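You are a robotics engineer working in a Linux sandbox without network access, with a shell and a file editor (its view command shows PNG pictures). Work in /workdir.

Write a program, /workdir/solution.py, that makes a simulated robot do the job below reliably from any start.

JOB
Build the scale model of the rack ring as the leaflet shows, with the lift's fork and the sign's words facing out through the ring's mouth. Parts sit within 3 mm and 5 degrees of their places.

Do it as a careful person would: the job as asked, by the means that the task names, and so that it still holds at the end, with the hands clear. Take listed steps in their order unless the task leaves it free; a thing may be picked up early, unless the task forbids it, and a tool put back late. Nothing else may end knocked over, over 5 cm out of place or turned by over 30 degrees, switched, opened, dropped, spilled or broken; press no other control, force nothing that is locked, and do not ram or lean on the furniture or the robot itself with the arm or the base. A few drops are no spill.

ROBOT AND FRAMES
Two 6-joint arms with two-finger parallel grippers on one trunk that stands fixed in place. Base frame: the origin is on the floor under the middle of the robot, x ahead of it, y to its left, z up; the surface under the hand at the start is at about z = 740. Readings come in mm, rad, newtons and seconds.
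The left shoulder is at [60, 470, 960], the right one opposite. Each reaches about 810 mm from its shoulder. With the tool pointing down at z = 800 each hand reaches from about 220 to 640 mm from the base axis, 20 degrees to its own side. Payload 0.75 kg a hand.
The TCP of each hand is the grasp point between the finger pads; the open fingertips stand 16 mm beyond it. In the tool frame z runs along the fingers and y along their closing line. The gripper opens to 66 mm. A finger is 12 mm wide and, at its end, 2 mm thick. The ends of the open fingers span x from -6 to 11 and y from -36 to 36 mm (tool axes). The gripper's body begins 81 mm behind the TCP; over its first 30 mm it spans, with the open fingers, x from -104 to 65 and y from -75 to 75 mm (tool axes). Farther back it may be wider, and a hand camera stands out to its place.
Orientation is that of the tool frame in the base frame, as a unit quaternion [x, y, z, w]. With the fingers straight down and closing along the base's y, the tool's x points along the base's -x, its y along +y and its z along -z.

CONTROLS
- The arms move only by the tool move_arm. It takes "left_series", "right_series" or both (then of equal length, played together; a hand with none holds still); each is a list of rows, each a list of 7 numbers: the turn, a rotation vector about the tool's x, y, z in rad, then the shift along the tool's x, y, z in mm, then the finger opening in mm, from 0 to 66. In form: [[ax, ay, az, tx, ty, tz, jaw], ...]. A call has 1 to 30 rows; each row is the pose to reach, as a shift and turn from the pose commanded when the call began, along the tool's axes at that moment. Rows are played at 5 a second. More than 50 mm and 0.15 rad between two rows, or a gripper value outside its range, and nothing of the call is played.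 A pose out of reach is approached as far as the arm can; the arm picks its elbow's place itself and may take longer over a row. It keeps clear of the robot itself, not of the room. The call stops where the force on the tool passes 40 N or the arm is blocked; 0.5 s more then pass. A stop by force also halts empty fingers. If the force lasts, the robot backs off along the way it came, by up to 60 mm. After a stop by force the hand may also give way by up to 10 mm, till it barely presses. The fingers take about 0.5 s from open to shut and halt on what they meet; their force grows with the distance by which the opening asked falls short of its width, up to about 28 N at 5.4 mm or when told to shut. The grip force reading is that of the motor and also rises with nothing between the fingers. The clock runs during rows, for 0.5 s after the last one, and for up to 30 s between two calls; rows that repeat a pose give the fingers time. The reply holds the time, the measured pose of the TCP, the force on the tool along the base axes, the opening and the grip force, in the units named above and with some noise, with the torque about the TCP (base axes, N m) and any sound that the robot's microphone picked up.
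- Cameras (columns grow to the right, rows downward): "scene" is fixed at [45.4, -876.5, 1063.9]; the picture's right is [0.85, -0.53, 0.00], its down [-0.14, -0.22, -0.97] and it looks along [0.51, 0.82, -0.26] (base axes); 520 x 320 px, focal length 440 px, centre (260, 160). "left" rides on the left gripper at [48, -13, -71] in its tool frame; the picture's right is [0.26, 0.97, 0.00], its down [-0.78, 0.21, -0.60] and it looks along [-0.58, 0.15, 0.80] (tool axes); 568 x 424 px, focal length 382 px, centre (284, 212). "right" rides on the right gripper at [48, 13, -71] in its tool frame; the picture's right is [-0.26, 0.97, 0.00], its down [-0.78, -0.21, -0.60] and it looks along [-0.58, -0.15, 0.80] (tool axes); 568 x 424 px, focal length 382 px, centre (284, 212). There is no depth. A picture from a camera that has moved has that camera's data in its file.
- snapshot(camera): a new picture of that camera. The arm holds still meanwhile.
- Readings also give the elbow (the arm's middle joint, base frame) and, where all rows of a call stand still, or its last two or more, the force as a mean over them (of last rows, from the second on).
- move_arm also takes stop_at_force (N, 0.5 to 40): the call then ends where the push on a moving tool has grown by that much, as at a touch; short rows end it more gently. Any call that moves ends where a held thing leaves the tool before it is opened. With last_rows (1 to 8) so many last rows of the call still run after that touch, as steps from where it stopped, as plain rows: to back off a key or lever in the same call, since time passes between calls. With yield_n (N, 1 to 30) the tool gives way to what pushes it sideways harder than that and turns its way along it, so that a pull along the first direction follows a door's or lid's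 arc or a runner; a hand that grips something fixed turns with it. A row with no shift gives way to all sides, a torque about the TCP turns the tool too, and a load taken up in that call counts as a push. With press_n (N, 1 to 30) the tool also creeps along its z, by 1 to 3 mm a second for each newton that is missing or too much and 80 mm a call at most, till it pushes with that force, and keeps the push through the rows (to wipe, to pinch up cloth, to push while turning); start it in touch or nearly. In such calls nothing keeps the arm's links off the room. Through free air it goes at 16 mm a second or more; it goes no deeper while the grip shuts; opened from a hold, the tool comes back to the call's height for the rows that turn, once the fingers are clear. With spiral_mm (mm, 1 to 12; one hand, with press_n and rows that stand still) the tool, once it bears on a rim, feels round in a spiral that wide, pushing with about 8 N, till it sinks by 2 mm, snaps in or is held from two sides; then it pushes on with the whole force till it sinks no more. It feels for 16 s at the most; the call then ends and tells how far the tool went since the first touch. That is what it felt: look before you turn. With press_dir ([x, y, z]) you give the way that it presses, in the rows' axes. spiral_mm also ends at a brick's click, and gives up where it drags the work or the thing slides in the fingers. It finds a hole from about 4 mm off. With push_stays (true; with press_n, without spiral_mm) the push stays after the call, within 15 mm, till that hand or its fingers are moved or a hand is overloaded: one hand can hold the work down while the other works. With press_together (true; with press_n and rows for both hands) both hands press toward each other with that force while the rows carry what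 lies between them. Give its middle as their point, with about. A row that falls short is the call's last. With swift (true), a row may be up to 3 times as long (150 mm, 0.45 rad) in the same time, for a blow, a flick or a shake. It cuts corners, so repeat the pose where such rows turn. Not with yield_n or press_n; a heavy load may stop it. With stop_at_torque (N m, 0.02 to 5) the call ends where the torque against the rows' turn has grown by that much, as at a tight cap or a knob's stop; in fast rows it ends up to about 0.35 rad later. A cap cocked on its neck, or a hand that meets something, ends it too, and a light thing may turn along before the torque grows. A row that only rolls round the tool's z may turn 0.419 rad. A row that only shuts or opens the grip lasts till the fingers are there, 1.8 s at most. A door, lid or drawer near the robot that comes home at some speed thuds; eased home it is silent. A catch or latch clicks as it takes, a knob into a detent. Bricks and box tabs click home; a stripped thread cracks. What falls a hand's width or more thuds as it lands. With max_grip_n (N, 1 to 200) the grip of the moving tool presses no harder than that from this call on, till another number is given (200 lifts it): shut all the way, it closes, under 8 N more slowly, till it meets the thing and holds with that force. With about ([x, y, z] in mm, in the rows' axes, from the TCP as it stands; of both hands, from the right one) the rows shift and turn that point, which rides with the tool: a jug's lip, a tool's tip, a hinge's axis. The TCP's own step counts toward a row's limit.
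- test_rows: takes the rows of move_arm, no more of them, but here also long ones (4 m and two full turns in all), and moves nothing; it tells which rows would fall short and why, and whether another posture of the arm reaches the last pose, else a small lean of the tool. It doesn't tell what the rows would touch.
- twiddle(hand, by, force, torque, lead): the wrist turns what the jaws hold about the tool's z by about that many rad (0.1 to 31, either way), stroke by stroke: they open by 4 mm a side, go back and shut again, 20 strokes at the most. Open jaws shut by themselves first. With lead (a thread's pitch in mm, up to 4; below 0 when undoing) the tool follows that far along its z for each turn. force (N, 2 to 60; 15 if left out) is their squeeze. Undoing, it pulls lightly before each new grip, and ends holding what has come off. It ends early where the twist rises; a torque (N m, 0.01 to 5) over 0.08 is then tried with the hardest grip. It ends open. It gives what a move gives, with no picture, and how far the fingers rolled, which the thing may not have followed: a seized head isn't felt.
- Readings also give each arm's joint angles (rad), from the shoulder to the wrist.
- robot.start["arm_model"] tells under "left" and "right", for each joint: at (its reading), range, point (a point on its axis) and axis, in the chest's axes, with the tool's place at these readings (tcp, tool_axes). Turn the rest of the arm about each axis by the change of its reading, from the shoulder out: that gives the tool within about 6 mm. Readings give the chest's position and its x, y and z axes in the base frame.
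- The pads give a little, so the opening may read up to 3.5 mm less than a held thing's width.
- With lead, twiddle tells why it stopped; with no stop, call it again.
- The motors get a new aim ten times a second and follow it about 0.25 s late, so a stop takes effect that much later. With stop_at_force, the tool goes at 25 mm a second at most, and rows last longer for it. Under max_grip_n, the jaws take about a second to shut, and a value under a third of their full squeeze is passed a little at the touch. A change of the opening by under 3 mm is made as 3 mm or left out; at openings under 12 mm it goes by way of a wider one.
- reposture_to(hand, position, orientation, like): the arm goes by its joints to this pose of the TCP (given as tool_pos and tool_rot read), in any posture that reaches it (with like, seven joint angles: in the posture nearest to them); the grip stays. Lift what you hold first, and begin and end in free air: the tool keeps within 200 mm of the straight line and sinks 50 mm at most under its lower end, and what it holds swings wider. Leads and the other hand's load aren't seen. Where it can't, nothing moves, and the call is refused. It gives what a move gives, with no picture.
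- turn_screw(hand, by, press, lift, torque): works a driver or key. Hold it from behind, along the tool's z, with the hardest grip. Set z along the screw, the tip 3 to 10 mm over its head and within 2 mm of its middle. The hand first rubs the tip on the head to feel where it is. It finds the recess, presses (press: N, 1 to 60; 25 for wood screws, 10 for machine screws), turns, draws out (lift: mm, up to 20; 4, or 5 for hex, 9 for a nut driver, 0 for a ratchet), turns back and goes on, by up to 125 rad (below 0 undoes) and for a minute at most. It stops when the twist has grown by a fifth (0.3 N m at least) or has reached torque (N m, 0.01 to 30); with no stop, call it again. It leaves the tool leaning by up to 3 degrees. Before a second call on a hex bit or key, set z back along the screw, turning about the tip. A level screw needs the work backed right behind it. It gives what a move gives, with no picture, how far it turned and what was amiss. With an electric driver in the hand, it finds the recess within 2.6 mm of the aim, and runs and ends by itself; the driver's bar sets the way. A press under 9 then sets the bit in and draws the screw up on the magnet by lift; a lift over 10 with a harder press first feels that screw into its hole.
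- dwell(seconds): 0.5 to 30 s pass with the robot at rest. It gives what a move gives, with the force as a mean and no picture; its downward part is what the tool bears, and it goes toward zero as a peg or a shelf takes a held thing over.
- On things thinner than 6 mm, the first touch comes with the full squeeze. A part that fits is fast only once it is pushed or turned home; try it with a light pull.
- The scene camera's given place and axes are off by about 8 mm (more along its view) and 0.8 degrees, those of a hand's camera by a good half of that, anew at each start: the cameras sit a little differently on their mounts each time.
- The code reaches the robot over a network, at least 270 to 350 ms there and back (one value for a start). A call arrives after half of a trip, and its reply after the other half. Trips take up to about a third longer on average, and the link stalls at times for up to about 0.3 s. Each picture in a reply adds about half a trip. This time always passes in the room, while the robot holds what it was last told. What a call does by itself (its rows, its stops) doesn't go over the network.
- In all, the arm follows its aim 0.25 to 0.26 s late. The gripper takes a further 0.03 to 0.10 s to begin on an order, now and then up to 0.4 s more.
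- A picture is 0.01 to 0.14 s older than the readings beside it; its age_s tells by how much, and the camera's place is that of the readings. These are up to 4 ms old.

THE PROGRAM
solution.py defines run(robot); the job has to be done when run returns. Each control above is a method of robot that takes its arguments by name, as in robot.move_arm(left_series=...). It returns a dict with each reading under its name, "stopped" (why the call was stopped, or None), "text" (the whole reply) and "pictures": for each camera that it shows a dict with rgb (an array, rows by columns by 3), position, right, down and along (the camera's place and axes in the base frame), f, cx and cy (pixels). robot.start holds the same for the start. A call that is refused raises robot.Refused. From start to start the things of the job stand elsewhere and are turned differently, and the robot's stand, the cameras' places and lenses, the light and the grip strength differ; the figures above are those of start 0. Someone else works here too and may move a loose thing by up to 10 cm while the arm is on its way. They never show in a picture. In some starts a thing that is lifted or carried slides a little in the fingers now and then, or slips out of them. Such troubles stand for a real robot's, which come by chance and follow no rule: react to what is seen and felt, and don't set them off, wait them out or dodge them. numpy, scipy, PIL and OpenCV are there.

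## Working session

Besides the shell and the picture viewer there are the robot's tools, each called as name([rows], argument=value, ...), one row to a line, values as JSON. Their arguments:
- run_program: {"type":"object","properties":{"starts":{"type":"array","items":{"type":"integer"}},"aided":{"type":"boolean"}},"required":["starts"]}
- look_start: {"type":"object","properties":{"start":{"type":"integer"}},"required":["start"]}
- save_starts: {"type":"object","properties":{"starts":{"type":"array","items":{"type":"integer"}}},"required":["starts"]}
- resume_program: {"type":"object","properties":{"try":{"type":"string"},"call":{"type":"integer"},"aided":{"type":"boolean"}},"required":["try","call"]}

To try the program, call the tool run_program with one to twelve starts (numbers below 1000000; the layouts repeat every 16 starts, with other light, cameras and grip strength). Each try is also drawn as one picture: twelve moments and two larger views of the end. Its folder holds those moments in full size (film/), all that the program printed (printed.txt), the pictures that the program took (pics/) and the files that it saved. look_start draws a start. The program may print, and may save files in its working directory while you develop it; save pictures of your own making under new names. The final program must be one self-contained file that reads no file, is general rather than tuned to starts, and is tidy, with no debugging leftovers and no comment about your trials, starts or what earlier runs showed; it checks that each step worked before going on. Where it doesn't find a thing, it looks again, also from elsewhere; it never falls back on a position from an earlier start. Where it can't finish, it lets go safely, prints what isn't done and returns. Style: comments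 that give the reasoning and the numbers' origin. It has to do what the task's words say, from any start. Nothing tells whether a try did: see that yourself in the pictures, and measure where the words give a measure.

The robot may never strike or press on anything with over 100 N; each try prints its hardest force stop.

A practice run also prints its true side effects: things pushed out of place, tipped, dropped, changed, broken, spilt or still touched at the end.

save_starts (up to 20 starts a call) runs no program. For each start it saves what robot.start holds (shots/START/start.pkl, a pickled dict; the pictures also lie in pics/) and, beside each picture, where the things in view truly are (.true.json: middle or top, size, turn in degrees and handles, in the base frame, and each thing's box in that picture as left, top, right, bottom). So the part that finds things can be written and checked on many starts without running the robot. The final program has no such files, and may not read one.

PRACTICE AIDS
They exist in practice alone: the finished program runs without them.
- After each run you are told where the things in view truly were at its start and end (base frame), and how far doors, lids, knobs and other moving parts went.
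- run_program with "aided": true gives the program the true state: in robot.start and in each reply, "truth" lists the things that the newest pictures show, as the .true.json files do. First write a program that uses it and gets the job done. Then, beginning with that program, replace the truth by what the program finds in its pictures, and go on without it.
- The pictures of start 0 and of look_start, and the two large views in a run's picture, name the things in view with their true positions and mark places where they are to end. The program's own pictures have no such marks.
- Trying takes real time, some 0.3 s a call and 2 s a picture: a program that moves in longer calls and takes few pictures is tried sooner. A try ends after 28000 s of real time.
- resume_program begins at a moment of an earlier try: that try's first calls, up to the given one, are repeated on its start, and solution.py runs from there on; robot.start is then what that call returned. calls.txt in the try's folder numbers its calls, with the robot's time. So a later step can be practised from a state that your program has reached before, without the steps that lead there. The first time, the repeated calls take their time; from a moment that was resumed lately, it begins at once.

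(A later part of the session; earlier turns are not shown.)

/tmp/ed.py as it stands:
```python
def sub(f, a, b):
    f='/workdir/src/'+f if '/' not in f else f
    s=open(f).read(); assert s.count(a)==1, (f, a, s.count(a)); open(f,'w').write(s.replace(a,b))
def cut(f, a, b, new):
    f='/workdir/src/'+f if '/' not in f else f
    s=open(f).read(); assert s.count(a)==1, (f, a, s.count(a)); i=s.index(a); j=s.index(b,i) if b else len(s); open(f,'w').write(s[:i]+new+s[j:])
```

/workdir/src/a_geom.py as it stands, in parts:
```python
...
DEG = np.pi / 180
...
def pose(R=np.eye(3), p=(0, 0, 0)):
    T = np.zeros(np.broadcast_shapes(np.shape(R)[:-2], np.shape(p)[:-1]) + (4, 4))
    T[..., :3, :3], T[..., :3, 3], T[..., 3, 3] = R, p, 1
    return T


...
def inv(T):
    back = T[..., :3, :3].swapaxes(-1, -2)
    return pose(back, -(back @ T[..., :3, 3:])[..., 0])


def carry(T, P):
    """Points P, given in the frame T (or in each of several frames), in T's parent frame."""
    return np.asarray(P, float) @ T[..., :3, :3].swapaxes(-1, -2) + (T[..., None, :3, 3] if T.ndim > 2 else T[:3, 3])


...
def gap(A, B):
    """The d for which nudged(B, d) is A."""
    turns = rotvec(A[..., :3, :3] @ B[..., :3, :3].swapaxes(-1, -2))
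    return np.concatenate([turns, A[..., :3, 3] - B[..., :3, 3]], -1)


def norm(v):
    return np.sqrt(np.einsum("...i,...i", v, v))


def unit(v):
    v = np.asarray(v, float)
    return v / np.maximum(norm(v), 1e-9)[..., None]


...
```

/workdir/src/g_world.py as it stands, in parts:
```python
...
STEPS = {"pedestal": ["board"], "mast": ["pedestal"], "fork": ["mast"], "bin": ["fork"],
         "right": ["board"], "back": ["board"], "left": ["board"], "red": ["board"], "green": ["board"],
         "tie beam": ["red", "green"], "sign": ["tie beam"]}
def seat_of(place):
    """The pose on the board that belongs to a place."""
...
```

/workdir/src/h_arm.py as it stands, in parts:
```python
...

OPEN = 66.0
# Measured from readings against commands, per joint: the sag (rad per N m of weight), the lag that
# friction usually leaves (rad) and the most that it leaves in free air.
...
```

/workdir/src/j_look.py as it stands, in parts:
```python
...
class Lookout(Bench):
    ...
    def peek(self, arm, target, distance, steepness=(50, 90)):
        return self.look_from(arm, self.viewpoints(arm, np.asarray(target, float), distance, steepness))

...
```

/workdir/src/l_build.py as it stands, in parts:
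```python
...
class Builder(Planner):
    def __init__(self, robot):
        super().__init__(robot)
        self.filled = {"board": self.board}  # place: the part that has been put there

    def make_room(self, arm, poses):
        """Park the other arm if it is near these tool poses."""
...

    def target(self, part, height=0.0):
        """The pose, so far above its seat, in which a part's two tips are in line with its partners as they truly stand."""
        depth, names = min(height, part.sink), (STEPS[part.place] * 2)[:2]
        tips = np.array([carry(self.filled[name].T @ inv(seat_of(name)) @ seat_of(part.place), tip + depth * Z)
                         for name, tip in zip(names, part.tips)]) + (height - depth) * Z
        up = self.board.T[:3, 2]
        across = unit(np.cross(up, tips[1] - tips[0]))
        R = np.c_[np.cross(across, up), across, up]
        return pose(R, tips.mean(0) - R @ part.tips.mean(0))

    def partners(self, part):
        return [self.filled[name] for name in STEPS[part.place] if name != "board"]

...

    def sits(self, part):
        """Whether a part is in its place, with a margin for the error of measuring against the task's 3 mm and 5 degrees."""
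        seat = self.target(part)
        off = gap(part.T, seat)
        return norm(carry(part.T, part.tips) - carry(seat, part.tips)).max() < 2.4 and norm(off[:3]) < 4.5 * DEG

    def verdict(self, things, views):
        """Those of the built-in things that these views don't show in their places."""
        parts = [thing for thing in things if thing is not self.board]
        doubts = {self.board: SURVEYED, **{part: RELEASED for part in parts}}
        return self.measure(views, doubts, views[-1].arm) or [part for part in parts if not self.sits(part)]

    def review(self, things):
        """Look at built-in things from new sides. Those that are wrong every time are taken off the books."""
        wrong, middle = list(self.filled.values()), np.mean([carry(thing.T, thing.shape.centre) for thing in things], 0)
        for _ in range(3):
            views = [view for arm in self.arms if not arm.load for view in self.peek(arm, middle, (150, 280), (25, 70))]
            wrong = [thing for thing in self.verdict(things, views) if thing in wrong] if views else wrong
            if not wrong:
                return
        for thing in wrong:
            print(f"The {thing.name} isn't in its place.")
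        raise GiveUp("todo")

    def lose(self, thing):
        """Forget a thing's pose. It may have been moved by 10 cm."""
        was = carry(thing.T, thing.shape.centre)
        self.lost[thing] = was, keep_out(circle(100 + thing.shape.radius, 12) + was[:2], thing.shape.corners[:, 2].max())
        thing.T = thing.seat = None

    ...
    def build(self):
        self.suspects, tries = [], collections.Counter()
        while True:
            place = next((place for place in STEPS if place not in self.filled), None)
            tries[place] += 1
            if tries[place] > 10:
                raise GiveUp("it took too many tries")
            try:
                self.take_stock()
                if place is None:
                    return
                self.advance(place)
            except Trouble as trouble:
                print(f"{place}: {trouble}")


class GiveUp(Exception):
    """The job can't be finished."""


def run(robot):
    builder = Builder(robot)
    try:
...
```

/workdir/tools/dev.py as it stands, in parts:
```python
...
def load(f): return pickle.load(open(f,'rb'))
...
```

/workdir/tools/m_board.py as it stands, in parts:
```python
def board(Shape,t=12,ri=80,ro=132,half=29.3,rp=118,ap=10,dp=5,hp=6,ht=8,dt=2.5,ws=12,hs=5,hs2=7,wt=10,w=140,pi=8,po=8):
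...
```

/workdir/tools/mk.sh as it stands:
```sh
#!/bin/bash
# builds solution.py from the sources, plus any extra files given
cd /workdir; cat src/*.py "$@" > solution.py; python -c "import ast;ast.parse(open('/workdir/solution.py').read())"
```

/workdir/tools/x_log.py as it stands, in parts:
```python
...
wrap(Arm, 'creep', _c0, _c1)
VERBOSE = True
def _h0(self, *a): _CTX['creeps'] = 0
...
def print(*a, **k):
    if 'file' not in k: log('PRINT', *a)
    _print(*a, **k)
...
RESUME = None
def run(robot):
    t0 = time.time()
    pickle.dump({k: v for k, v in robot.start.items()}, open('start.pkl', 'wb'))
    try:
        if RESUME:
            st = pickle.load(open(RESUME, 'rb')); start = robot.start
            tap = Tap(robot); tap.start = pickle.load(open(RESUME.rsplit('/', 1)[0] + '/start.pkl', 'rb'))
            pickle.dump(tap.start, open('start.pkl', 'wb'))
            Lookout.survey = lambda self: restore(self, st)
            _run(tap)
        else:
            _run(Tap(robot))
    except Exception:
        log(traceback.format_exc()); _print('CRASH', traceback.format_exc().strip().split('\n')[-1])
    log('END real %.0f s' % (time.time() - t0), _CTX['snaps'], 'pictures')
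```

```bash
cd /workdir; for s in 4 13; do echo == $s; grep -n "SITS\| m[0-9]\|ADVANCE\|lowered" runs/018_start$s/log.txt | tail -14 | cut -c1-330; done; ls runs/018_start4 | head -50
```

```text
== 4
189:[253 430s] m23  board 410/0.80 171/0.87 [-0.05 -0.04  0.06  0.07  0.    0.25] | mast 88/0.62 55/0.74 [ 0.01 -0.08  0.06  0.09  0.01  0.24] | fork 55/0.62 212/0.78 [ 0.06 -0.01  0.05 -0.01 -0.   -0.02]
207:[269 447s]   lowered to 0.44913355947164746
210:[275 454s] m24  board 388/0.82 190/0.88 [ 0.03 -0.11 -0.08  0.02 -0.39 -0.31] | mast 73/0.64 103/0.70 [-0.55 -2.65  0.27 -0.14 -1.35  0.09] | fork 65/0.60 197/0.78 [ 0.92 -5.28 -0.05 -1.94 -0.73 -1.94]
211:[275 454s] SITS mast True [ 2.43 -0.58  0.5   0.4   0.19  0.3 ] vs partner [-0.32 -2.47  0.75 -0.02 -0.84  0.3 ]
212:[275 454s] SITS fork False [ 4.99  0.11  0.5  -0.55 -0.89 -1.13] vs partner [ 0.68 -4.94  0.02  0.44  0.81 -1.4 ]
216:[282 471s] m25  board 409/0.83 458/0.87 [ 0.08  0.22  0.01 -0.21 -0.03 -0.02] | mast 84/0.66 57/0.65 [ 0.98 -0.09  0.14  0.16  1.26  0.14] | fork 82/0.67 159/0.70 [-0.13  0.6   0.09 -0.18 -0.17  0.08]
217:[282 471s] SITS mast True [ 2.83  0.28  0.6  -0.88  0.61  0.46] vs partner [ 0.59 -2.78  0.86  0.26  0.48  0.46]
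218:[282 471s] SITS fork False [ 4.58 -0.05  0.57 -0.52 -1.1  -1.12] vs partner [ 0.48 -4.55 -0.04  0.15  0.09 -1.53]
221:[288 479s] m26  board 273/0.79 463/0.87 [-0.05  0.07  0.   -0.25 -0.01  0.08] | mast 105/0.72 54/0.64 [-0.06  0.17  0.3  -0.38 -0.06 -0.  ] | fork 185/0.72 157/0.71 [-0.17 -0.09 -0.01 -0.12  0.02  0.08]
222:[288 479s] SITS mast True [ 2.73  0.29  0.9  -0.83  0.44  0.38] vs partner [ 0.58 -2.68  1.16  0.1   0.41  0.38]
223:[288 479s] SITS fork False [ 4.72 -0.2   0.56 -0.5  -1.05 -1.15] vs partner [ 0.36 -4.71 -0.34  0.28  0.26 -1.49]
226:[294 487s] m27  board 438/0.74 424/0.87 [ 0.07 -0.13 -0.08  0.35 -0.36  0.02] | mast 71/0.59 73/0.72 [-0.16  0.1  -0.26  0.08 -0.64  0.16] | fork 88/0.61 201/0.79 [ 0.01 -0.09 -0.12  0.26 -0.42  0.03]
227:[294 487s] SITS mast True [ 2.48  0.09  0.72 -0.61  0.21  0.52] vs partner [ 0.35 -2.46  0.97 -0.11  0.16  0.52]
228:[294 487s] SITS fork False [ 4.67 -0.25  0.53 -0.48 -1.   -1.09] vs partner [ 0.29 -4.67 -0.2   0.41  0.26 -1.58]
== 13
165:[240 428s] m23  board 402/0.83 180/0.86 [ 0.03  0.01  0.06  0.14  0.15 -0.06] | mast 76/0.60 33/0.78 [ 1.3  -1.16 -0.01  0.9   0.93  0.07] | fork 56/0.50 245/0.78 [ 0.02 -0.02  0.05  0.01 -0.02  0.02]
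209:[282 473s]   lowered to -0.2548925428070561
212:[288 480s] m24  board 401/0.81 204/0.88 [ 0.03 -0.08 -0.04  0.41  0.01  0.11] | mast 59/0.56 99/0.80 [-2.42 -0.92 -0.01 -0.59 -1.93  0.22] | fork 64/0.60 232/0.81 [ 0.09 -4.65 -1.27 -1.31 -0.23 -1.1 ]
213:[288 480s] SITS mast True [ 2.31 -0.6   0.19  0.4   0.31  0.44] vs partner [-0.78 -2.26  0.13 -0.06 -0.78  0.56]
214:[288 480s] SITS fork False [ 4.68  0.11 -0.05 -0.75 -0.62 -1.17] vs partner [-0.24 -4.68 -0.21  0.67  0.77 -1.58]
217:[294 488s] m25  board 419/0.84 403/0.88 [ 0.01  0.06 -0.06 -0.42  0.09 -0.35] | mast 76/0.58 64/0.71 [ 0.72 -0.23 -0.01 -0.01  1.17 -0.32] | fork 81/0.60 143/0.72 [-0.08  0.05  0.03 -0.39  0.08 -0.26]
218:[294 488s] SITS mast True [ 2.55  0.12  0.22 -0.72  0.61  0.48] vs partner [-0.08 -2.55  0.16  0.33  0.31  0.59]
219:[294 488s] SITS fork False [ 4.7   0.02  0.04 -0.73 -0.65 -1.11] vs partner [-0.34 -4.69 -0.17  0.44  0.15 -1.55]
223:[301 504s] m26  board 487/0.80 498/0.87 [ 0.11  0.27  0.11 -0.45  0.02  0.34] | mast 67/0.65 64/0.71 [-0.19  0.42  0.07 -0.69 -0.43  0.2 ] | fork 138/0.65 157/0.73 [ 0.14  0.41  0.26 -0.25 -0.06  0.22]
224:[301 504s] SITS mast True [ 2.42 -0.18  0.18 -0.28  0.3   0.33] vs partner [-0.37 -2.4   0.12 -0.01 -0.11  0.45]
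225:[301 504s] SITS fork False [ 4.57  0.04  0.19 -0.8  -0.73 -1.34] vs partner [-0.3  -4.56  0.02  0.6   0.42 -1.64]
228:[307 512s] m27  board 435/0.82 433/0.87 [ 0.09 -0.02 -0.08 -0.24  0.17 -0.27] | mast 57/0.70 78/0.72 [ 0.1   0.04 -0.28 -0.23  0.14 -0.17] | fork 180/0.72 186/0.80 [-0.11 -0.19 -0.28 -0.2   0.08 -0.17]
229:[307 512s] SITS mast True [ 2.36 -0.19 -0.02 -0.29  0.32  0.43] vs partner [-0.37 -2.34 -0.09  0.01 -0.09  0.54]
230:[307 512s] SITS fork False [ 4.76 -0.15 -0.   -0.78 -0.67 -1.23] vs partner [-0.52 -4.73  0.02  0.59  0.31 -1.63]
calls.txt
cp_148_mast.pkl
cp_209_fork.pkl
cp_88_pedestal.pkl
film
film.png
log.txt
m_001.pkl
m_002.pkl
m_003.pkl
m_004.pkl
m_005.pkl
m_006.pkl
m_007.pkl
m_008.pkl
m_009.pkl
m_010.pkl
m_011.pkl
m_012.pkl
m_013.pkl
m_014.pkl
m_015.pkl
m_016.pkl
m_017.pkl
m_018.pkl
m_019.pkl
m_020.pkl
m_021.pkl
m_022.pkl
m_023.pkl
m_024.pkl
m_025.pkl
m_026.pkl
m_027.pkl
pics
printed.txt
solution.py
start.pkl
```

```bash
cd /workdir; ls runs/018_start4/film runs/018_start4/pics | head -30; cat runs/018_start4/printed.txt | tail -20; ls shots/4 shots/4/pics; python -c "
import json,glob
for f in glob.glob('shots/4/pics/*scene.true.json'):
    j=json.load(open(f)); print(json.dumps(j)[:2500])
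"
```

```text
runs/018_start4/film:
00_0s.png
01_26s.png
02_50s.png
03_75s.png
04_102s.png
05_131s.png
06_171s.png
07_220s.png
08_275s.png
09_341s.png
10_421s.png
11_497s.png

runs/018_start4/pics:
000_left.json
000_left.png
000_right.json
000_right.png
000_scene.json
000_scene.png
008_left.json
008_left.png
012_left.json
012_left.png
018_left.json
018_left.png
022_left.json
022_left.png
026_left.json
The fork isn't in its place.
Gave up: todo. Not done: bin, right, back, left, red, green, tie beam, sign.
shots/4:
pics
start.pkl

shots/4/pics:
000_left.json
000_left.png
000_left.true.json
000_right.json
000_right.png
000_right.true.json
000_scene.json
000_scene.png
000_scene.true.json
{"time_s": 0.0, "things": [{"name": "model board", "centre": [432.0, -91.0, 750.0], "size": [280.0, 280.0, 20.0], "yaw": -84.0, "tilt": 0, "foot_top_z": [740.0, 760.0], "box": [139, 148, 299, 215]}, {"name": "red footed rack section", "centre": [574.0, 293.0, 800.0], "size": [125.0, 54.0, 120.0], "yaw": -20.0, "tilt": 0, "foot_top_z": [740.0, 860.0], "box": [184, 95, 220, 134]}, {"name": "rack section", "centre": [291.0, 316.0, 794.0], "size": [125.0, 54.0, 108.0], "yaw": 28.0, "tilt": 0, "foot_top_z": [740.0, 848.0], "box": [95, 104, 131, 148]}, {"name": "rack section", "centre": [408.0, 160.0, 794.0], "size": [125.0, 54.0, 108.0], "yaw": -95.0, "tilt": 0, "foot_top_z": [740.0, 848.0], "box": [157, 110, 182, 157]}, {"name": "rack section", "centre": [561.0, 129.0, 794.0], "size": [125.0, 54.0, 108.0], "yaw": -20.0, "tilt": 0, "foot_top_z": [740.0, 848.0], "box": [202, 108, 243, 149]}, {"name": "green footed rack section", "centre": [574.0, -486.0, 800.0], "size": [125.0, 54.0, 120.0], "yaw": -31.0, "tilt": 0, "foot_top_z": [740.0, 860.0], "box": [344, 176, 414, 242]}, {"name": "model pedestal",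 "centre": [272.0, -334.0, 753.0], "size": [42.0, 42.0, 26.0], "yaw": 11.0, "tilt": 0, "foot_top_z": [740.0, 766.0], "box": [187, 225, 210, 247]}, {"name": "model lift mast", "centre": [457.0, -330.0, 788.0], "size": [18.0, 18.0, 88.0], "yaw": -90.0, "tilt": 0, "foot_top_z": [744.0, 832.0], "box": [275, 173, 288, 210]}, {"name": "model lift fork", "centre": [580.0, -370.0, 749.0], "size": [26.0, 64.0, 18.0], "yaw": 43.0, "tilt": 0, "foot_top_z": [740.0, 758.0], "box": [324, 198, 355, 214]}, {"name": "model bin", "centre": [302.0, -402.0, 748.0], "size": [20.0, 30.0, 16.0], "yaw": -11.0, "tilt": 0, "foot_top_z": [740.0, 756.0], "box": [222, 241, 238, 259]}, {"name": "model tie beam", "centre": [453.0, -522.0, 744.0], "size": [151.0, 22.0, 9.0], "yaw": -70.0, "tilt": 0, "foot_top_z": [740.0, 749.0], "box": [302, 241, 389, 282]}, {"name": "model sign", "centre": [519.0, -330.0, 760.0], "size": [80.0, 3.0, 32.0], "yaw": -90.0, "tilt": 0, "foot_top_z": [744.0, 776.0], "box": [294, 186, 319, 214]}]}
```

View /workdir/runs/018_start4/film.png

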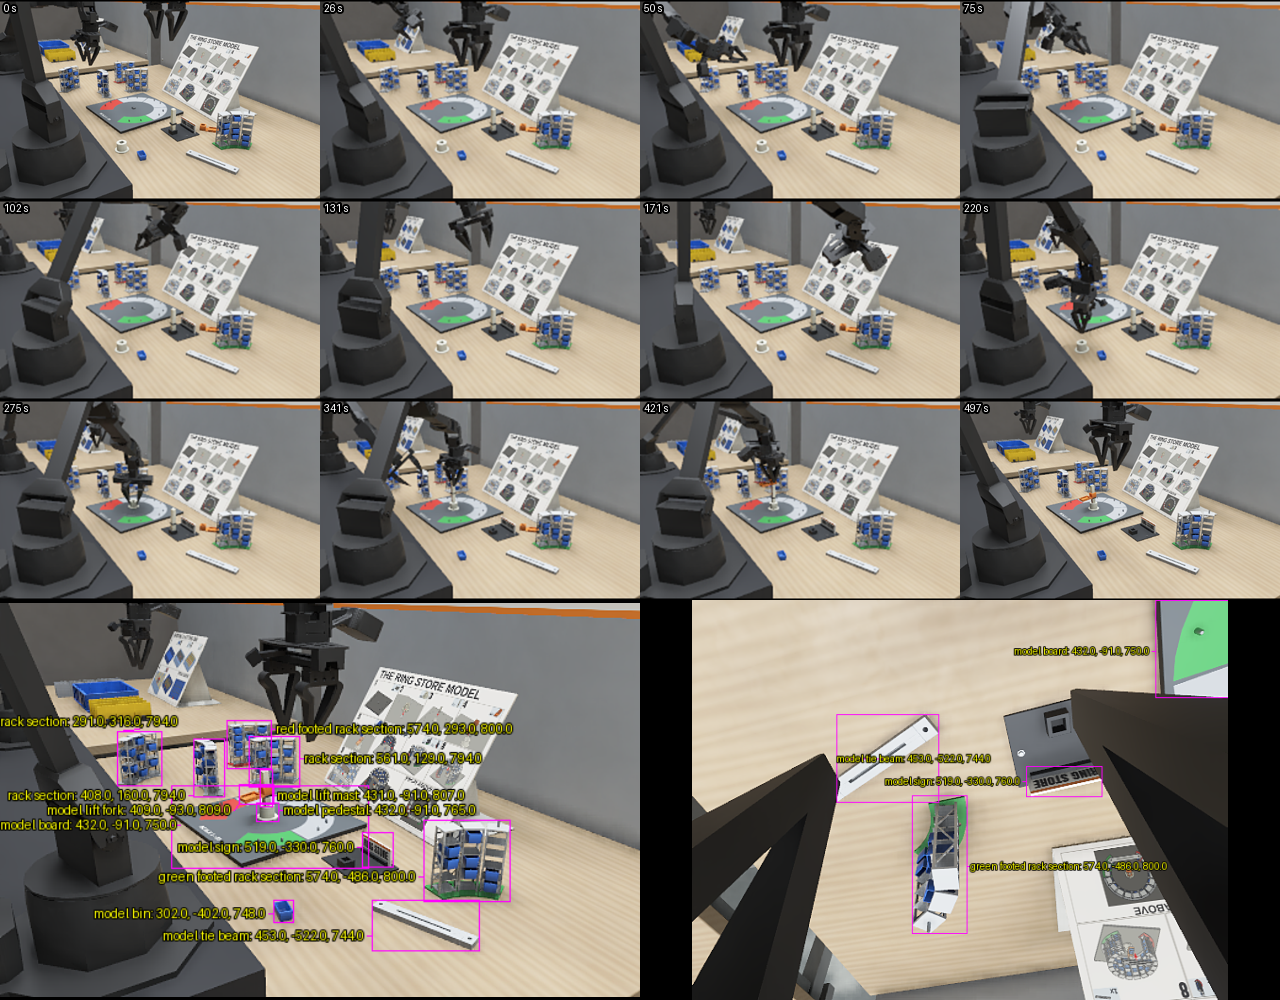

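```bash
cd /workdir; cat /tmp/ed.py; tail -2 runs/018_start4/log.txt; tail -5 runs/018_start4/calls.txt; cat src/f_find.py; sed -n 1,134p src/c_shape.py
```

```text
def sub(f, a, b):
    f='/workdir/src/'+f if '/' not in f else f
    s=open(f).read(); assert s.count(a)==1, (f, a, s.count(a)); open(f,'w').write(s.replace(a,b))
def cut(f, a, b, new):
    f='/workdir/src/'+f if '/' not in f else f
    s=open(f).read(); assert s.count(a)==1, (f, a, s.count(a)); i=s.index(a); j=s.index(b,i) if b else len(s); open(f,'w').write(s[:i]+new+s[j:])
[296 496s]   travel right to [ 329.9  -400.29 1011.98] miss [ 0.21 -0.23 -0.06 -0.1  -0.79  1.98] width 66.0
[296 496s] END real 357 s 66 pictures
292 486.0 s move_arm
293 487.3 s dwell
294 487.6 s snapshot
295 493.3 s move_arm
296 496.4 s move_arm
class Chart:
    """The edges of several views, projected down onto level planes, for finding things that stand.

    A thing's level edges fall on one another at their own height only, so other edges fade."""

    def __init__(self, views, area, cell):
        self.origin, self.cell, self.shots = np.array(area[::2], float), cell, []
        self.size = np.array([fft.next_fast_len(int(n)) for n in (area[1::2] - self.origin) / cell])
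        self.level, self.candidates = functools.cache(self.level), functools.cache(self.candidates)
        for view in views:
            picture, camera = view.picture, view.camera()
            v, u = np.nonzero((np.abs(picture.thin) > 0.15) & view.past_fingers())
            edges, uv = picture.thin[v, u], np.c_[u, v] - picture.c
            along = np.c_[-np.sin(np.angle(edges) / 2), np.cos(np.angle(edges) / 2)]
            rays = [np.c_[(uv + k * along) / picture.f, np.ones(len(uv))] @ camera[:3, :3].T for k in (0, 1)]
            steep = unit(rays[0])[:, 2] < -0.35
            self.shots.append((view, np.abs(edges[steep]), [r[steep, :2] / r[steep, 2:] for r in rays]))

    def level(self, z):
        """The spectrum of the mean edges at this height."""
        total, cover, coarse = 0, 0.3, self.size // 5
        cells = self.origin + (np.indices(coarse).reshape(2, -1).T + 0.5) * self.cell * self.size / coarse
        for view, strength, slopes in self.shots:
            eye = view.camera()[:3, 3]
            a, b = ((eye[:2] + (z - eye[2]) * slope - self.origin) / self.cell for slope in slopes)
            inside = ((a > 0) & (a < self.size - 1)).all(1)
            total = total + soften(splat(a[inside], (b - a)[inside], strength[inside], self.size), 1.2)
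            cover = cover + view.shows(at_height(cells, z), view.camera(), 20 * DEG)
        return fft.fft2(total / cv2.resize(np.float32(cover).reshape(coarse), self.size[::-1]))

    def candidates(self, shape, turns, floor, most):
        """The poses, standing at that height, in which a shape's chief level edges match best."""
        chief = (np.abs(shape.step[:, 2]) < 1e-6) & (shape.weight == 1)
        P, step = (shape.P[chief] - shape.centre * [1, 1, 0]), shape.step[chief]
        best, best_yaw = np.full(self.size, -1, np.float32), np.zeros(self.size)
        steps = int(0.8 * np.pi * norm(P[:, :2]).max() / self.cell / turns) + 2
        for yaw in np.linspace(0, 2 * np.pi / turns, steps, endpoint=False):
            spectrum, R = 0, rot(Z * yaw)[:2, :2]
            for z in np.unique(P[:, 2].round()):
                at = P[:, 2].round() == z
                mask = splat(P[at, :2] @ R.T / self.cell, step[at, :2] @ R.T, 1.0, self.size)
                spectrum = spectrum + self.level(floor + z) * fft.fft2(mask).conj()
            score = fft.ifft2(spectrum).real
            best_yaw[score > best] = yaw
            best = np.maximum(best, score)
        peaks = np.argwhere(best == cv2.dilate(best, np.ones((7, 7))))
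        peaks = peaks[np.argsort(-best[tuple(peaks.T)])[:most]]
        return [flat(*(self.origin + self.cell * at), floor, best_yaw[tuple(at)]) @ shift(shape.centre * [-1, -1, 0])
                for at in peaks]


def splat(points, steps, strength, size):
    """Short pieces of edge summed into cells (which wrap round), each by its length and twice its angle."""
    cells = np.zeros(size, np.complex64)
    values = strength * (steps[:, 0] + 1j * steps[:, 1]) ** 2 / np.maximum(norm(steps), 1e-9)
    np.add.at(cells, tuple((np.rint(points).astype(int) % size).T), values.astype(np.complex64))
    return cells


# ======================================================================================
# Shapes: convex solids, which hide things and collide, and points along the visible edges
# ======================================================================================

def rect(x0, x1, y0, y1):
    return np.array([[x0, y0], [x1, y0], [x1, y1], [x0, y1]], float)


def square(width):
    return rect(-width / 2, width / 2, -width / 2, width / 2)


def arc(radius, first, last, pieces):
    a = np.linspace(first, last, pieces + 1) * DEG
    return radius * np.c_[np.cos(a), np.sin(a)]


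def circle(radius, pieces=24):
    return arc(radius, 0, 360, pieces)[:-1]


def at_height(outline, z):
    return np.c_[outline, np.full(len(outline), float(z))]


class Solid:
    """A convex body as its corners and its planes (normal, offset; negative inside)."""

    def __init__(self, corners):
        self.corners = np.asarray(corners, float)
        box = np.c_[np.r_[np.eye(3), -np.eye(3)], np.r_[-self.corners.max(0), self.corners.min(0)]]
        self.planes = np.unique(np.r_[ConvexHull(self.corners).equations, box].round(5), axis=0)
        self.centre = (self.corners.min(0) + self.corners.max(0)) / 2
        self.radius = norm(self.corners - self.centre).max()

    def distance(self, P):
        """Signed distance of points; a little too small off the corners, which errs on the safe side."""
        return (P @ self.planes[:, :3].T + self.planes[:, 3]).max(-1)

    def hides(self, eye, P, grow):
        """Which of the points lie behind this body (grown by so many mm), seen from the eye."""
        rays = P - eye
        u = np.clip(rays @ (self.centre - eye) / (rays * rays).sum(1), 0, 1)
        near = np.flatnonzero(norm(eye + u[:, None] * rays - self.centre) < self.radius + 2 * max(grow, 0))
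        hidden = np.zeros(len(P), bool)
        if len(near):
            outside = self.planes[:, :3] @ eye + self.planes[:, 3] - grow
            rate = rays[near] @ self.planes[:, :3].T
            rate[np.abs(rate) < 1e-9] = 1e-9
            meet = -outside / rate
            enter = np.where(rate < 0, meet, 0).max(1)
            leave = np.where(rate > 0, meet, 1).min(1)
            hidden[near] = np.maximum(enter, 0) < np.minimum(leave, 1)
        return hidden


class Shape:
    """A rigid thing as the cameras see it. Edge points lie `spacing` mm apart, up to `plump` mm within its solids."""

    def __init__(self, spacing, plump=0.12):
        self.spacing, self.plump = spacing, plump
        self.solids, self.rows, self.patches = [], [], []
        self.lines = 0

    def count(self, length):
        return max(1, int(round(length / self.spacing)))

    def line(self, a, b, weight=1.0, faces=None):
        """An edge from a to b. With faces (two normals) it shows only where it is the outline."""
        a, b = np.asarray(a, float), np.asarray(b, float)
        n = self.count(norm(b - a))
        faces = np.zeros(6) if faces is None else np.ravel(faces)
        for u in (np.arange(n) + 0.5) / n:
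            self.rows.append(np.r_[a + u * (b - a), (b - a) / n, faces, weight, self.lines])
        self.lines += 1

    def curve(self, points, weight=1.0):
        """A row of short lines that count as one edge."""
        first = self.lines
            self.lines = first
            self.line(a, b, weight)

    def loop(self, points, weight=1.0):
        closed = np.r_[points, points[:1]]
        if len(points) > 8:
            self.curve(closed, weight)
        else:
            for a, b in zip(closed, closed[1:]):
                self.line(a, b, weight)

    def body(self, low, high, edges=(1, 1, 1), solid=True, rounded=False):
        """A body between two rings of points; edges weighs its low ring, its sides and its high ring."""
        if solid:
            self.solids.append(Solid(np.r_[low, high]))
        if edges[0]:
            self.loop(low, edges[0])
        if edges[2]:
            self.loop(high, edges[2])
        if edges[1]:
            normals = unit(np.cross(np.roll(low, -1, 0) - low, high - low))
            for k in range(len(low)):
                self.line(low[k], high[k], edges[1], (normals[k - 1], normals[k]) if rounded else None)

    def prism(self, outline, z0, z1, edges=(1, 1, 1), top=None, place=np.eye(4), **options):
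        low, high = at_height(outline, z0), at_height(outline if top is None else top, z1)
        self.body(carry(place, low), carry(place, high), edges, **options)

    def patch(self, colour, points, normal=Z):
        """Points of the surface that show this colour."""
        self.patches += [(colour, np.asarray(p, float), np.asarray(normal, float)) for p in points]

    def done(self):
        rows = np.array(self.rows)
        self.P, self.step, self.faces = rows[:, :3], rows[:, 3:6], rows[:, 6:12].reshape(-1, 2, 3)
        self.weight, self.edge = rows[:, 12], rows[:, 13].astype(int)
        self.corners = np.vstack([s.corners for s in self.solids])
        self.centre = (self.corners.min(0) + self.corners.max(0)) / 2
        self.radius = norm(self.corners - self.centre).max()
        return self

    def distance(self, P):
        return np.min([s.distance(P) for s in self.solids], 0)

    def hides(self, eye, P, grow):
        hidden = np.zeros(len(P), bool)
        rays = P - eye
        u = np.clip(rays @ (self.centre - eye) / (rays * rays).sum(1), 0, 1)
        near = np.flatnonzero(norm(eye + u[:, None] * rays - self.centre) < self.radius + 2 * max(grow, 0))
        if len(near):
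            hidden[near] = np.any([s.hides(eye, P[near], grow) for s in self.solids], 0)
        return hidden
```

```bash
cd /workdir; cat > /tmp/e1.py <<'EOF'
exec(open('/tmp/ed.py').read())
cut('l_build.py','    def target(self, part, height=0.0):','    def partners(self, part):','''    def seats(self, part):
        """A part's seat as the partner of each of its two tips gives it, standing as it truly does."""
        return [self.filled[name].T @ inv(seat_of(name)) @ seat_of(part.place) for name in (STEPS[part.place] * 2)[:2]]

    def target(self, part, height=0.0):
        """The upright pose, so far above its seat, in which a part's two tips are in line with its partners."""
        depth, up = min(height, part.sink), self.board.T[:3, 2]
        tips = np.array([carry(seat, tip + depth * Z) for seat, tip in zip(self.seats(part), part.tips)]) + (height - depth) * Z
        across = unit(np.cross(up, tips[1] - tips[0]))
        R = np.c_[np.cross(across, up), across, up]
        return pose(R, tips.mean(0) - R @ part.tips.mean(0))

''')
cut('l_build.py','    def sits(self, part):','    def verdict(','''    def sits(self, part):
        """Whether a part is home on its partners. One that has caught on something stands 4 mm or more too high."""
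        seats = self.seats(part)
        misses = np.array([carry(inv(seat) @ part.T, tip) - tip for seat, tip in zip(seats, part.tips)])
        return misses[:, 2].max() < 2 and norm(misses).max() < 3 and norm(gap(part.T, seats[0])[:3]) < 4.5 * DEG

''')
cut('l_build.py','    def review(self, things):','    def lose(self','''    def review(self, things):
        """Look at built-in things from new sides. Those that are wrong every time are taken off the books."""
        wrong, middle = things, np.mean([carry(thing.T, thing.shape.centre) for thing in things], 0)
        for _ in range(3):
            views = [view for arm in self.arms if not arm.load for view in self.peek(arm, middle, (150, 280), (25, 70))]
            wrong = [thing for thing in self.verdict(things, views) if thing in wrong] if views else wrong
            if not wrong:
                return
        if self.board in wrong:
            return self.lose(self.board)
        for part in wrong[::-1]:
            if not any(part.place in STEPS.get(place, ()) for place in self.filled):
                print(f"The {part.name} isn't in its place.")
                del self.filled[part.place]

''')
sub('l_build.py','''        self.suspects, tries = [], collections.Counter()
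''','''        tries = collections.Counter()
''')
sub('l_build.py','''        self.filled = {"board": self.board}  # place: the part that has been put there
''','''        self.filled = {"board": self.board}  # place: the part that has been put there
        self.suspects = []  # built-in things that a look has put in doubt
''')
cut('l_build.py','class GiveUp(Exception):','def run(robot)','')
sub('h_arm.py','''OPEN = 66.0
''','''class GiveUp(Exception):
    """The job can't be finished."""


OPEN = 66.0
''')
EOF
python /tmp/e1.py; sed -i 's/^VERBOSE = True/VERBOSE = False/' tools/x_log.py; tools/mk.sh tools/x_log.py
```

```text
(no output)
```

run_program(starts=[4,13], aided=true)

```text
start 4: the program ran to its end; ended at 968 s after 691 calls; force stops 0; side effects: ring section2 is still touched; picture: runs/021_start4/film.png
truly, at the start (base frame, mm): model board middle [432.0, -91.0, 750.0], turned -84.0 degrees; red footed rack section middle [574.0, 293.0, 800.0], turned -20.0 degrees; rack section middle [291.0, 316.0, 794.0], turned 28.0 degrees; rack section middle [408.0, 160.0, 794.0], turned -95.0 degrees; rack section middle [561.0, 129.0, 794.0], turned -20.0 degrees; green footed rack section middle [574.0, -486.0, 800.0], turned -31.0 degrees; model pedestal middle [272.0, -334.0, 753.0], turned 11.0 degrees; model lift mast middle [457.0, -330.0, 788.0], turned -90.0 degrees; model lift fork middle [580.0, -370.0, 749.0], turned 43.0 degrees; model bin middle [302.0, -402.0, 748.0], turned -11.0 degrees; model tie beam middle [453.0, -522.0, 744.0], turned -70.0 degrees; model sign middle [519.0, -330.0, 760.0], turned -90.0 degrees
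truly, at the end (base frame, mm): model board middle [432.0, -91.0, 750.0], turned -84.0 degrees; red footed rack section middle [574.0, 293.0, 800.0], turned -20.0 degrees; rack section middle [291.0, 316.0, 794.0], turned 28.0 degrees; rack section middle [334.0, -388.0, 940.0], turned -158.0 degrees; rack section middle [561.0, 129.0, 794.0], turned -20.0 degrees; green footed rack section middle [574.0, -486.0, 800.0], turned -31.0 degrees; model pedestal middle [433.0, -91.0, 765.0], turned -83.0 degrees; model lift mast middle [431.0, -91.0, 807.0], turned -83.0 degrees; model lift fork middle [409.0, -93.0, 809.0], turned -83.0 degrees; model bin middle [394.0, -95.0, 809.0], turned -83.0 degrees; model tie beam middle [453.0, -522.0, 744.0], turned -70.0 degrees; model sign middle [519.0, -330.0, 760.0], turned -90.0 degrees
right: the pose is out of reach
right: the pose is out of reach
right: the pose is out of reach
right: the pose is out of reach
right: the pose is out of reach
right: the pose is out of reach
right: the pose is out of reach
right: the pose is out of reach
right: the pose is out of reach
right: the pose is out of reach
Gave up: it took too many tries. Not done: right, back, left, red, green, tie beam, sign.

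start 13: the program ran to its end; ended at 1327 s after 856 calls; force stops 0; side effects: ring section3 is still touched; picture: runs/021_start13/film.png
truly, at the start (base frame, mm): model board middle [453.0, -14.0, 750.0], turned -95.0 degrees; red footed rack section middle [436.0, 440.0, 800.0], turned -163.0 degrees; rack section middle [302.0, 361.0, 794.0], turned 68.0 degrees; rack section middle [416.0, 271.0, 794.0], turned -97.0 degrees; rack section middle [557.0, 229.0, 794.0], turned 22.0 degrees; green footed rack section middle [640.0, -381.0, 800.0], turned -35.0 degrees; model pedestal middle [446.0, -289.0, 753.0], turned 169.0 degrees; model lift mast middle [507.0, -230.0, 788.0], turned -90.0 degrees; model lift fork middle [362.0, -205.0, 749.0], turned 111.0 degrees; model bin middle [264.0, -94.0, 748.0], turned 177.0 degrees; model tie beam middle [374.0, -419.0, 744.0], turned -88.0 degrees; model sign middle [569.0, -230.0, 760.0], turned -90.0 degrees
truly, at the end (base frame, mm): model board middle [453.0, -14.0, 750.0], turned -95.0 degrees; red footed rack section middle [436.0, 440.0, 800.0], turned -163.0 degrees; rack section middle [302.0, 361.0, 794.0], turned 68.0 degrees; rack section middle [511.0, -135.0, 806.0], turned 26.0 degrees; rack section middle [335.0, 414.0, 937.0], turned 156.0 degrees; green footed rack section middle [640.0, -381.0, 800.0], turned -35.0 degrees; model pedestal middle [453.0, -14.0, 765.0], turned 88.0 degrees; model lift mast middle [452.0, -14.0, 807.0], turned -92.0 degrees; model lift fork middle [430.0, -13.0, 809.0], turned -92.0 degrees; model bin middle [414.0, -13.0, 809.0], turned 88.0 degrees; model tie beam middle [374.0, -419.0, 744.0], turned -88.0 degrees
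right: the pose is out of reach
right: the pose is out of reach
back: no clear way for the right arm
back: the pose is out of reach
back: the pose is out of reach
back: the pose is out of reach
back: the pose is out of reach
back: the pose is out of reach
back: the pose is out of reach
back: the pose is out of reach
back: the pose is out of reach
back: the pose is out of reach
Gave up: it took too many tries. Not done: back, left, red, green, tie beam, sign.
```

```bash
cd /workdir; awk '/ADVANCE bin/,0' runs/021_start4/log.txt | cut -c1-260 | head -90
```

```text
[512 724s] ======== ADVANCE bin
[512 724s] PICK bin right cost 1.1 lean 8 at [ 300.82 -401.57  740.02] spot None
[513 731s]   travel right to [ 301.86 -389.96  816.9 ] miss [-0.21 -0.07  0.17 -0.98 -0.2  -0.74] width 32.2
[515 732s] m29  bin 104/0.80 [-0.15  0.   -0.92  0.28 -0.58 -0.29]
[516 734s]   glide miss [-0.22  0.16  0.07 -1.13  0.35 -0.61]
[518 736s] m30  bin 110/0.79 [ 0.36 -0.08  0.15  0.25 -0.04  0.42]
[519 738s]   glide miss [-0.    0.25  0.11 -1.42  0.26  0.13]
[525 744s]   home_in depth 0 True creeps 6 off [-0.76 -0.28 -0.22] [ 1.19 -1.49 -0.41]
[526 746s]   grip [25 19 13  0  0] width 18.6 force 30.2 moved [ 0.09 -0.16 -0.05  0.41  0.33 -0.15]
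[527 748s]   glide miss [-0.   -0.35 -0.06 -0.07 -0.26  1.48]
[529 750s] m31  bin 105/0.74 [-1.14 -1.72 -0.48  0.74  0.4  -1.64]
[529 750s] INSERT bin bin
[530 755s]   travel right to [395.73 -92.68 864.85] miss [ 0.18 -0.01  0.49 -1.51  1.13  1.61] width 18.6
[532 757s] m32  bin 107/0.70 [ 1.16  1.57 -0.23 -0.46  0.21  0.02]
[533 762s]   travel left to [287.86   9.16 864.93] miss [ 0.2  -0.02 -0.06 -1.26  0.15 -1.26] width 66.0
[539 766s] m33  board 307/0.84 262/0.87 [ 0.09  0.09 -0.01 -0.15  0.02 -0.1 ] | fork 71/0.68 90/0.79 [-0.06  0.4   0.13 -0.21 -0.02 -0.25] | bin 33/0.71 107/0.61 [ 3.61  0.29  0.17 -0.39  1.05  1.36]
[540 770s]   glide miss [ 0.24 -0.1   0.3   0.    0.85  1.18]
[544 773s] m34  board 297/0.82 188/0.87 [ 0.01  0.01  0.07 -0.28  0.21  0.35] | fork 66/0.59 124/0.78 [-1.71 -0.69 -0.23 -0.18 -0.06  0.68] | bin 29/0.69 113/0.63 [-0.53  0.56 -0.17 -0.14 -0.06 -0.01]
[546 776s]   home_in depth 0 True creeps 2 off [-0.97 -0.98  0.21] [ 0.15 -0.16  0.12]
[547 778s]   grip [16. 22. 31. 31.] width 31.3 force 0.0 moved [ 0.12 -0.09 -0.01  0.28  0.4  -0.12]
[548 780s]   glide miss [-0.36  0.36  0.08 -0.18 -0.37 -1.9 ]
[552 783s] m35  board 319/0.84 282/0.88 [ 0.07  0.08  0.04 -0.09  0.05 -0.2 ] | fork 61/0.62 207/0.71 [ 0.77  0.87 -0.14 -0.33  0.18 -0.19] | bin 18/0.75 104/0.79 [ 2.31 -2.84  0.69 -1.58  0.12 -2.3 ]
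[552 783s] SITS fork True [ 4.53 -0.42  0.32 -0.74 -1.06 -1.  ] vs partner [ 0.1  -4.55 -0.26  0.05  0.95 -1.35]
[552 783s] SITS bin True [ 2.2   0.9   1.33 -0.62 -2.8  -3.  ] vs partner [ 1.14 -2.09  1.02 -1.54 -0.23 -0.88]
[552 783s] ======== ADVANCE right
[552 783s] PICK plain rack section 1 right cost 2.1 lean 30 at [404.24 160.83 740.36] spot None
[553 791s]   travel left to [ 329.81  399.25 1010.56] miss [-0.1   0.03  0.01 -0.19 -0.25  0.56] width 66.0
[554 795s]   travel right to [381.88 100.94 902.28] miss [ 0.27 -0.12  0.04 -1.01  1.24  1.03] width 44.3
[556 796s] m36  plain ra 148/0.83 [-0.07 -0.1   0.21 -0.13 -1.4  -0.02]
[557 798s]   glide miss [-0.31 -0.25  0.32 -0.36 -0.68  1.58]
[559 800s] m37  plain ra 161/0.84 [-0.   -0.01 -0.02 -0.29 -0.05 -0.27]
[560 802s]   glide miss [ 0.05 -0.13  0.16 -0.06 -0.01  1.04]
[575 817s]   home_in depth 0 True creeps 15 off [-0.11 -0.46 -0.24] [ 0.14  0.03 -0.47]
[576 820s]   grip [38.4 32.4 26.4  0.   0. ] width 23.2 force 32.5 moved [ 0.02 -0.02 -0.    0.04  0.    0.39]
[577 822s]   glide miss [-0.72  0.25  0.    0.2  -0.31 -5.18]
[579 823s] m38  plain ra 120/0.80 [ 0.08 -0.06 -2.   -2.29  1.81  0.62]
[579 823s] INSERT plain rack section 1 right
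[580 830s]   travel right to [ 469.55 -209.24  903.41] miss [ 0.06  0.04  0.18 -0.45  0.55 -1.13] width 23.2
[582 831s] m39  plain ra 106/0.71 [-0.07  0.38  0.31 -1.04  0.05 -0.12]
[583 837s]   travel left to [427.06 -26.24 809.33] miss [ 0.1  -0.16  0.06 -0.2  -0.    1.38] width 66.0
[589 842s] m40  board 273/0.82 73/0.87 [-0.16 -0.14 -0.08 -0.37  0.69 -0.42] | plain ra 175/0.67 115/0.73 [-0.07 -0.21 -0.17  0.91 -0.16 -0.18]
[590 844s]   glide miss [-0.02  0.02 -0.01 -0.07 -0.09 -0.29]
[590 844s] PRINT right: the pose is out of reach
[590 844s] ======== ADVANCE right
[590 844s] INSERT plain rack section 1 right
[591 845s]   travel right to [ 468.62 -208.2   905.1 ] miss [ 0.13 -0.12 -0.04 -0.2   0.55  0.39] width 23.2
[593 847s] m41  plain ra 103/0.74 [ 0.01  0.34  0.21 -1.25  0.11  0.15]
[594 850s]   travel left to [459.33 -35.06 816.65] miss [ 0.05  0.01  0.2  -0.26 -0.44  0.5 ] width 66.0
[600 855s] m42  board 253/0.83 68/0.87 [ 0.15  0.21  0.1  -0.3  -0.62  0.19] | plain ra 160/0.62 120/0.72 [-0.08 -0.27 -0.12  1.09 -0.18 -0.19]
[601 857s]   glide miss [ 0.15  0.03  0.18 -0.16  1.   -0.36]
[601 857s] PRINT right: the pose is out of reach
[601 857s] ======== ADVANCE right
[601 857s] INSERT plain rack section 1 right
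[602 858s]   travel right to [ 467.94 -210.14  902.88] miss [ 0.05  0.22  0.17 -1.38 -0.39 -1.53] width 23.2
[604 860s] m43  plain ra 119/0.74 [-0.03  0.    0.07 -0.04 -0.   -0.04]
[605 863s]   travel left to [501.33 -37.72 824.59] miss [-0.2  -0.37 -0.01  1.59  0.16  1.29] width 66.0
[611 868s] m44  board 284/0.78 76/0.87 [-0.23  0.02 -0.09 -0.05  0.47  0.17] | plain ra 126/0.65 120/0.73 [-0.03  0.08  0.01 -0.19 -0.07 -0.01]
[612 870s]   glide miss [-0.38  0.46 -0.18 -1.34 -1.56 -2.41]
[612 870s] PRINT right: the pose is out of reach
[612 870s] ======== ADVANCE right
[612 870s] INSERT plain rack section 1 right
[613 871s]   travel right to [ 467.73 -208.59  903.23] miss [ 0.03  0.03  0.28 -1.45  0.08 -1.81] width 23.2
[615 872s] m45  plain ra 107/0.73 [-0.02 -0.    0.09  0.04  0.01 -0.03]
[616 876s]   travel left to [472.39 -21.55 818.55] miss [ 0.41  0.39  0.17 -1.01  1.21 -4.72] width 66.0
[622 880s] m46  board 271/0.84 70/0.87 [ 0.24 -0.12  0.12  0.26 -0.36 -0.24] | plain ra 139/0.64 104/0.71 [-0.01  0.03  0.09 -0.03  0.03 -0.06]
[623 882s]   glide miss [ 0.13 -0.06  0.01  0.04  0.26  0.11]
[623 882s] PRINT right: the pose is out of reach
[623 882s] ======== ADVANCE right
[623 882s] INSERT plain rack section 1 right
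[624 884s]   travel right to [ 467.71 -209.14  903.17] miss [-0.15  0.07  0.1  -1.49  0.5  -1.27] width 23.2
[626 885s] m47  plain ra 107/0.75 [ 0.25  0.34  0.23 -1.16  0.49  0.18]
[627 888s]   travel left to [452.53 -26.64 820.84] miss [ 0.25  0.04 -0.09 -0.13  0.41 -4.23] width 66.0
[633 892s] m48  board 249/0.72 71/0.87 [-0.06  0.07 -0.02 -0.26  0.16 -0.24] | plain ra 146/0.61 93/0.72 [-0.27 -0.23 -0.22  0.98 -0.57 -0.24]
[634 894s]   glide miss [-0.25  0.34  0.09 -1.12 -0.75 -2.07]
[634 894s] PRINT right: the pose is out of reach
[634 894s] ======== ADVANCE right
[634 894s] INSERT plain rack section 1 right
[635 896s]   travel right to [ 467.83 -209.37  902.2 ] miss [ 0.11  0.32 -0.08 -1.21 -0.08 -2.07] width 23.2
[637 897s] m49  plain ra 100/0.74 [ 0.17  0.28  0.39 -1.05  0.53  0.12]
[638 901s]   travel left to [474.42 -30.26 820.58] miss [ 0.09  0.4  -0.19 -0.17  0.38 -3.43] width 66.0
[644 906s] m50  board 273/0.64 67/0.87 [ 0.18 -0.13  0.02 -0.02 -0.31  0.15] | plain ra 138/0.50 108/0.74 [-0.04 -0.11 -0.12  0.43 -0.14 -0.06]
[645 908s]   glide miss [-0.06  0.14 -0.05 -0.26 -0.06 -0.62]
[645 908s] PRINT right: the pose is out of reach
[645 908s] ======== ADVANCE right
[645 908s] INSERT plain rack section 1 right
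[646 909s]   travel right to [ 468.34 -209.2   903.31] miss [-0.02  0.15  0.28 -0.55  0.88 -0.71] width 23.2
[648 910s] m51  plain ra 108/0.73 [ 0.02  0.2   0.08 -0.71  0.07  0.08]
[649 913s]   travel left to [468.52 -35.36 822.26] miss [-0.12  0.17  0.07  0.93  0.63  2.35] width 66.0
[655 918s] m52  board 249/0.85 68/0.87 [-0.15  0.06 -0.04  0.41  0.26 -0.08] | plain ra 163/0.67 108/0.70 [-0.19 -0.25 -0.18  0.99 -0.42 -0.19]
[656 920s]   glide miss [ 0.06  0.05  0.02 -0.23  0.12 -0.51]
```

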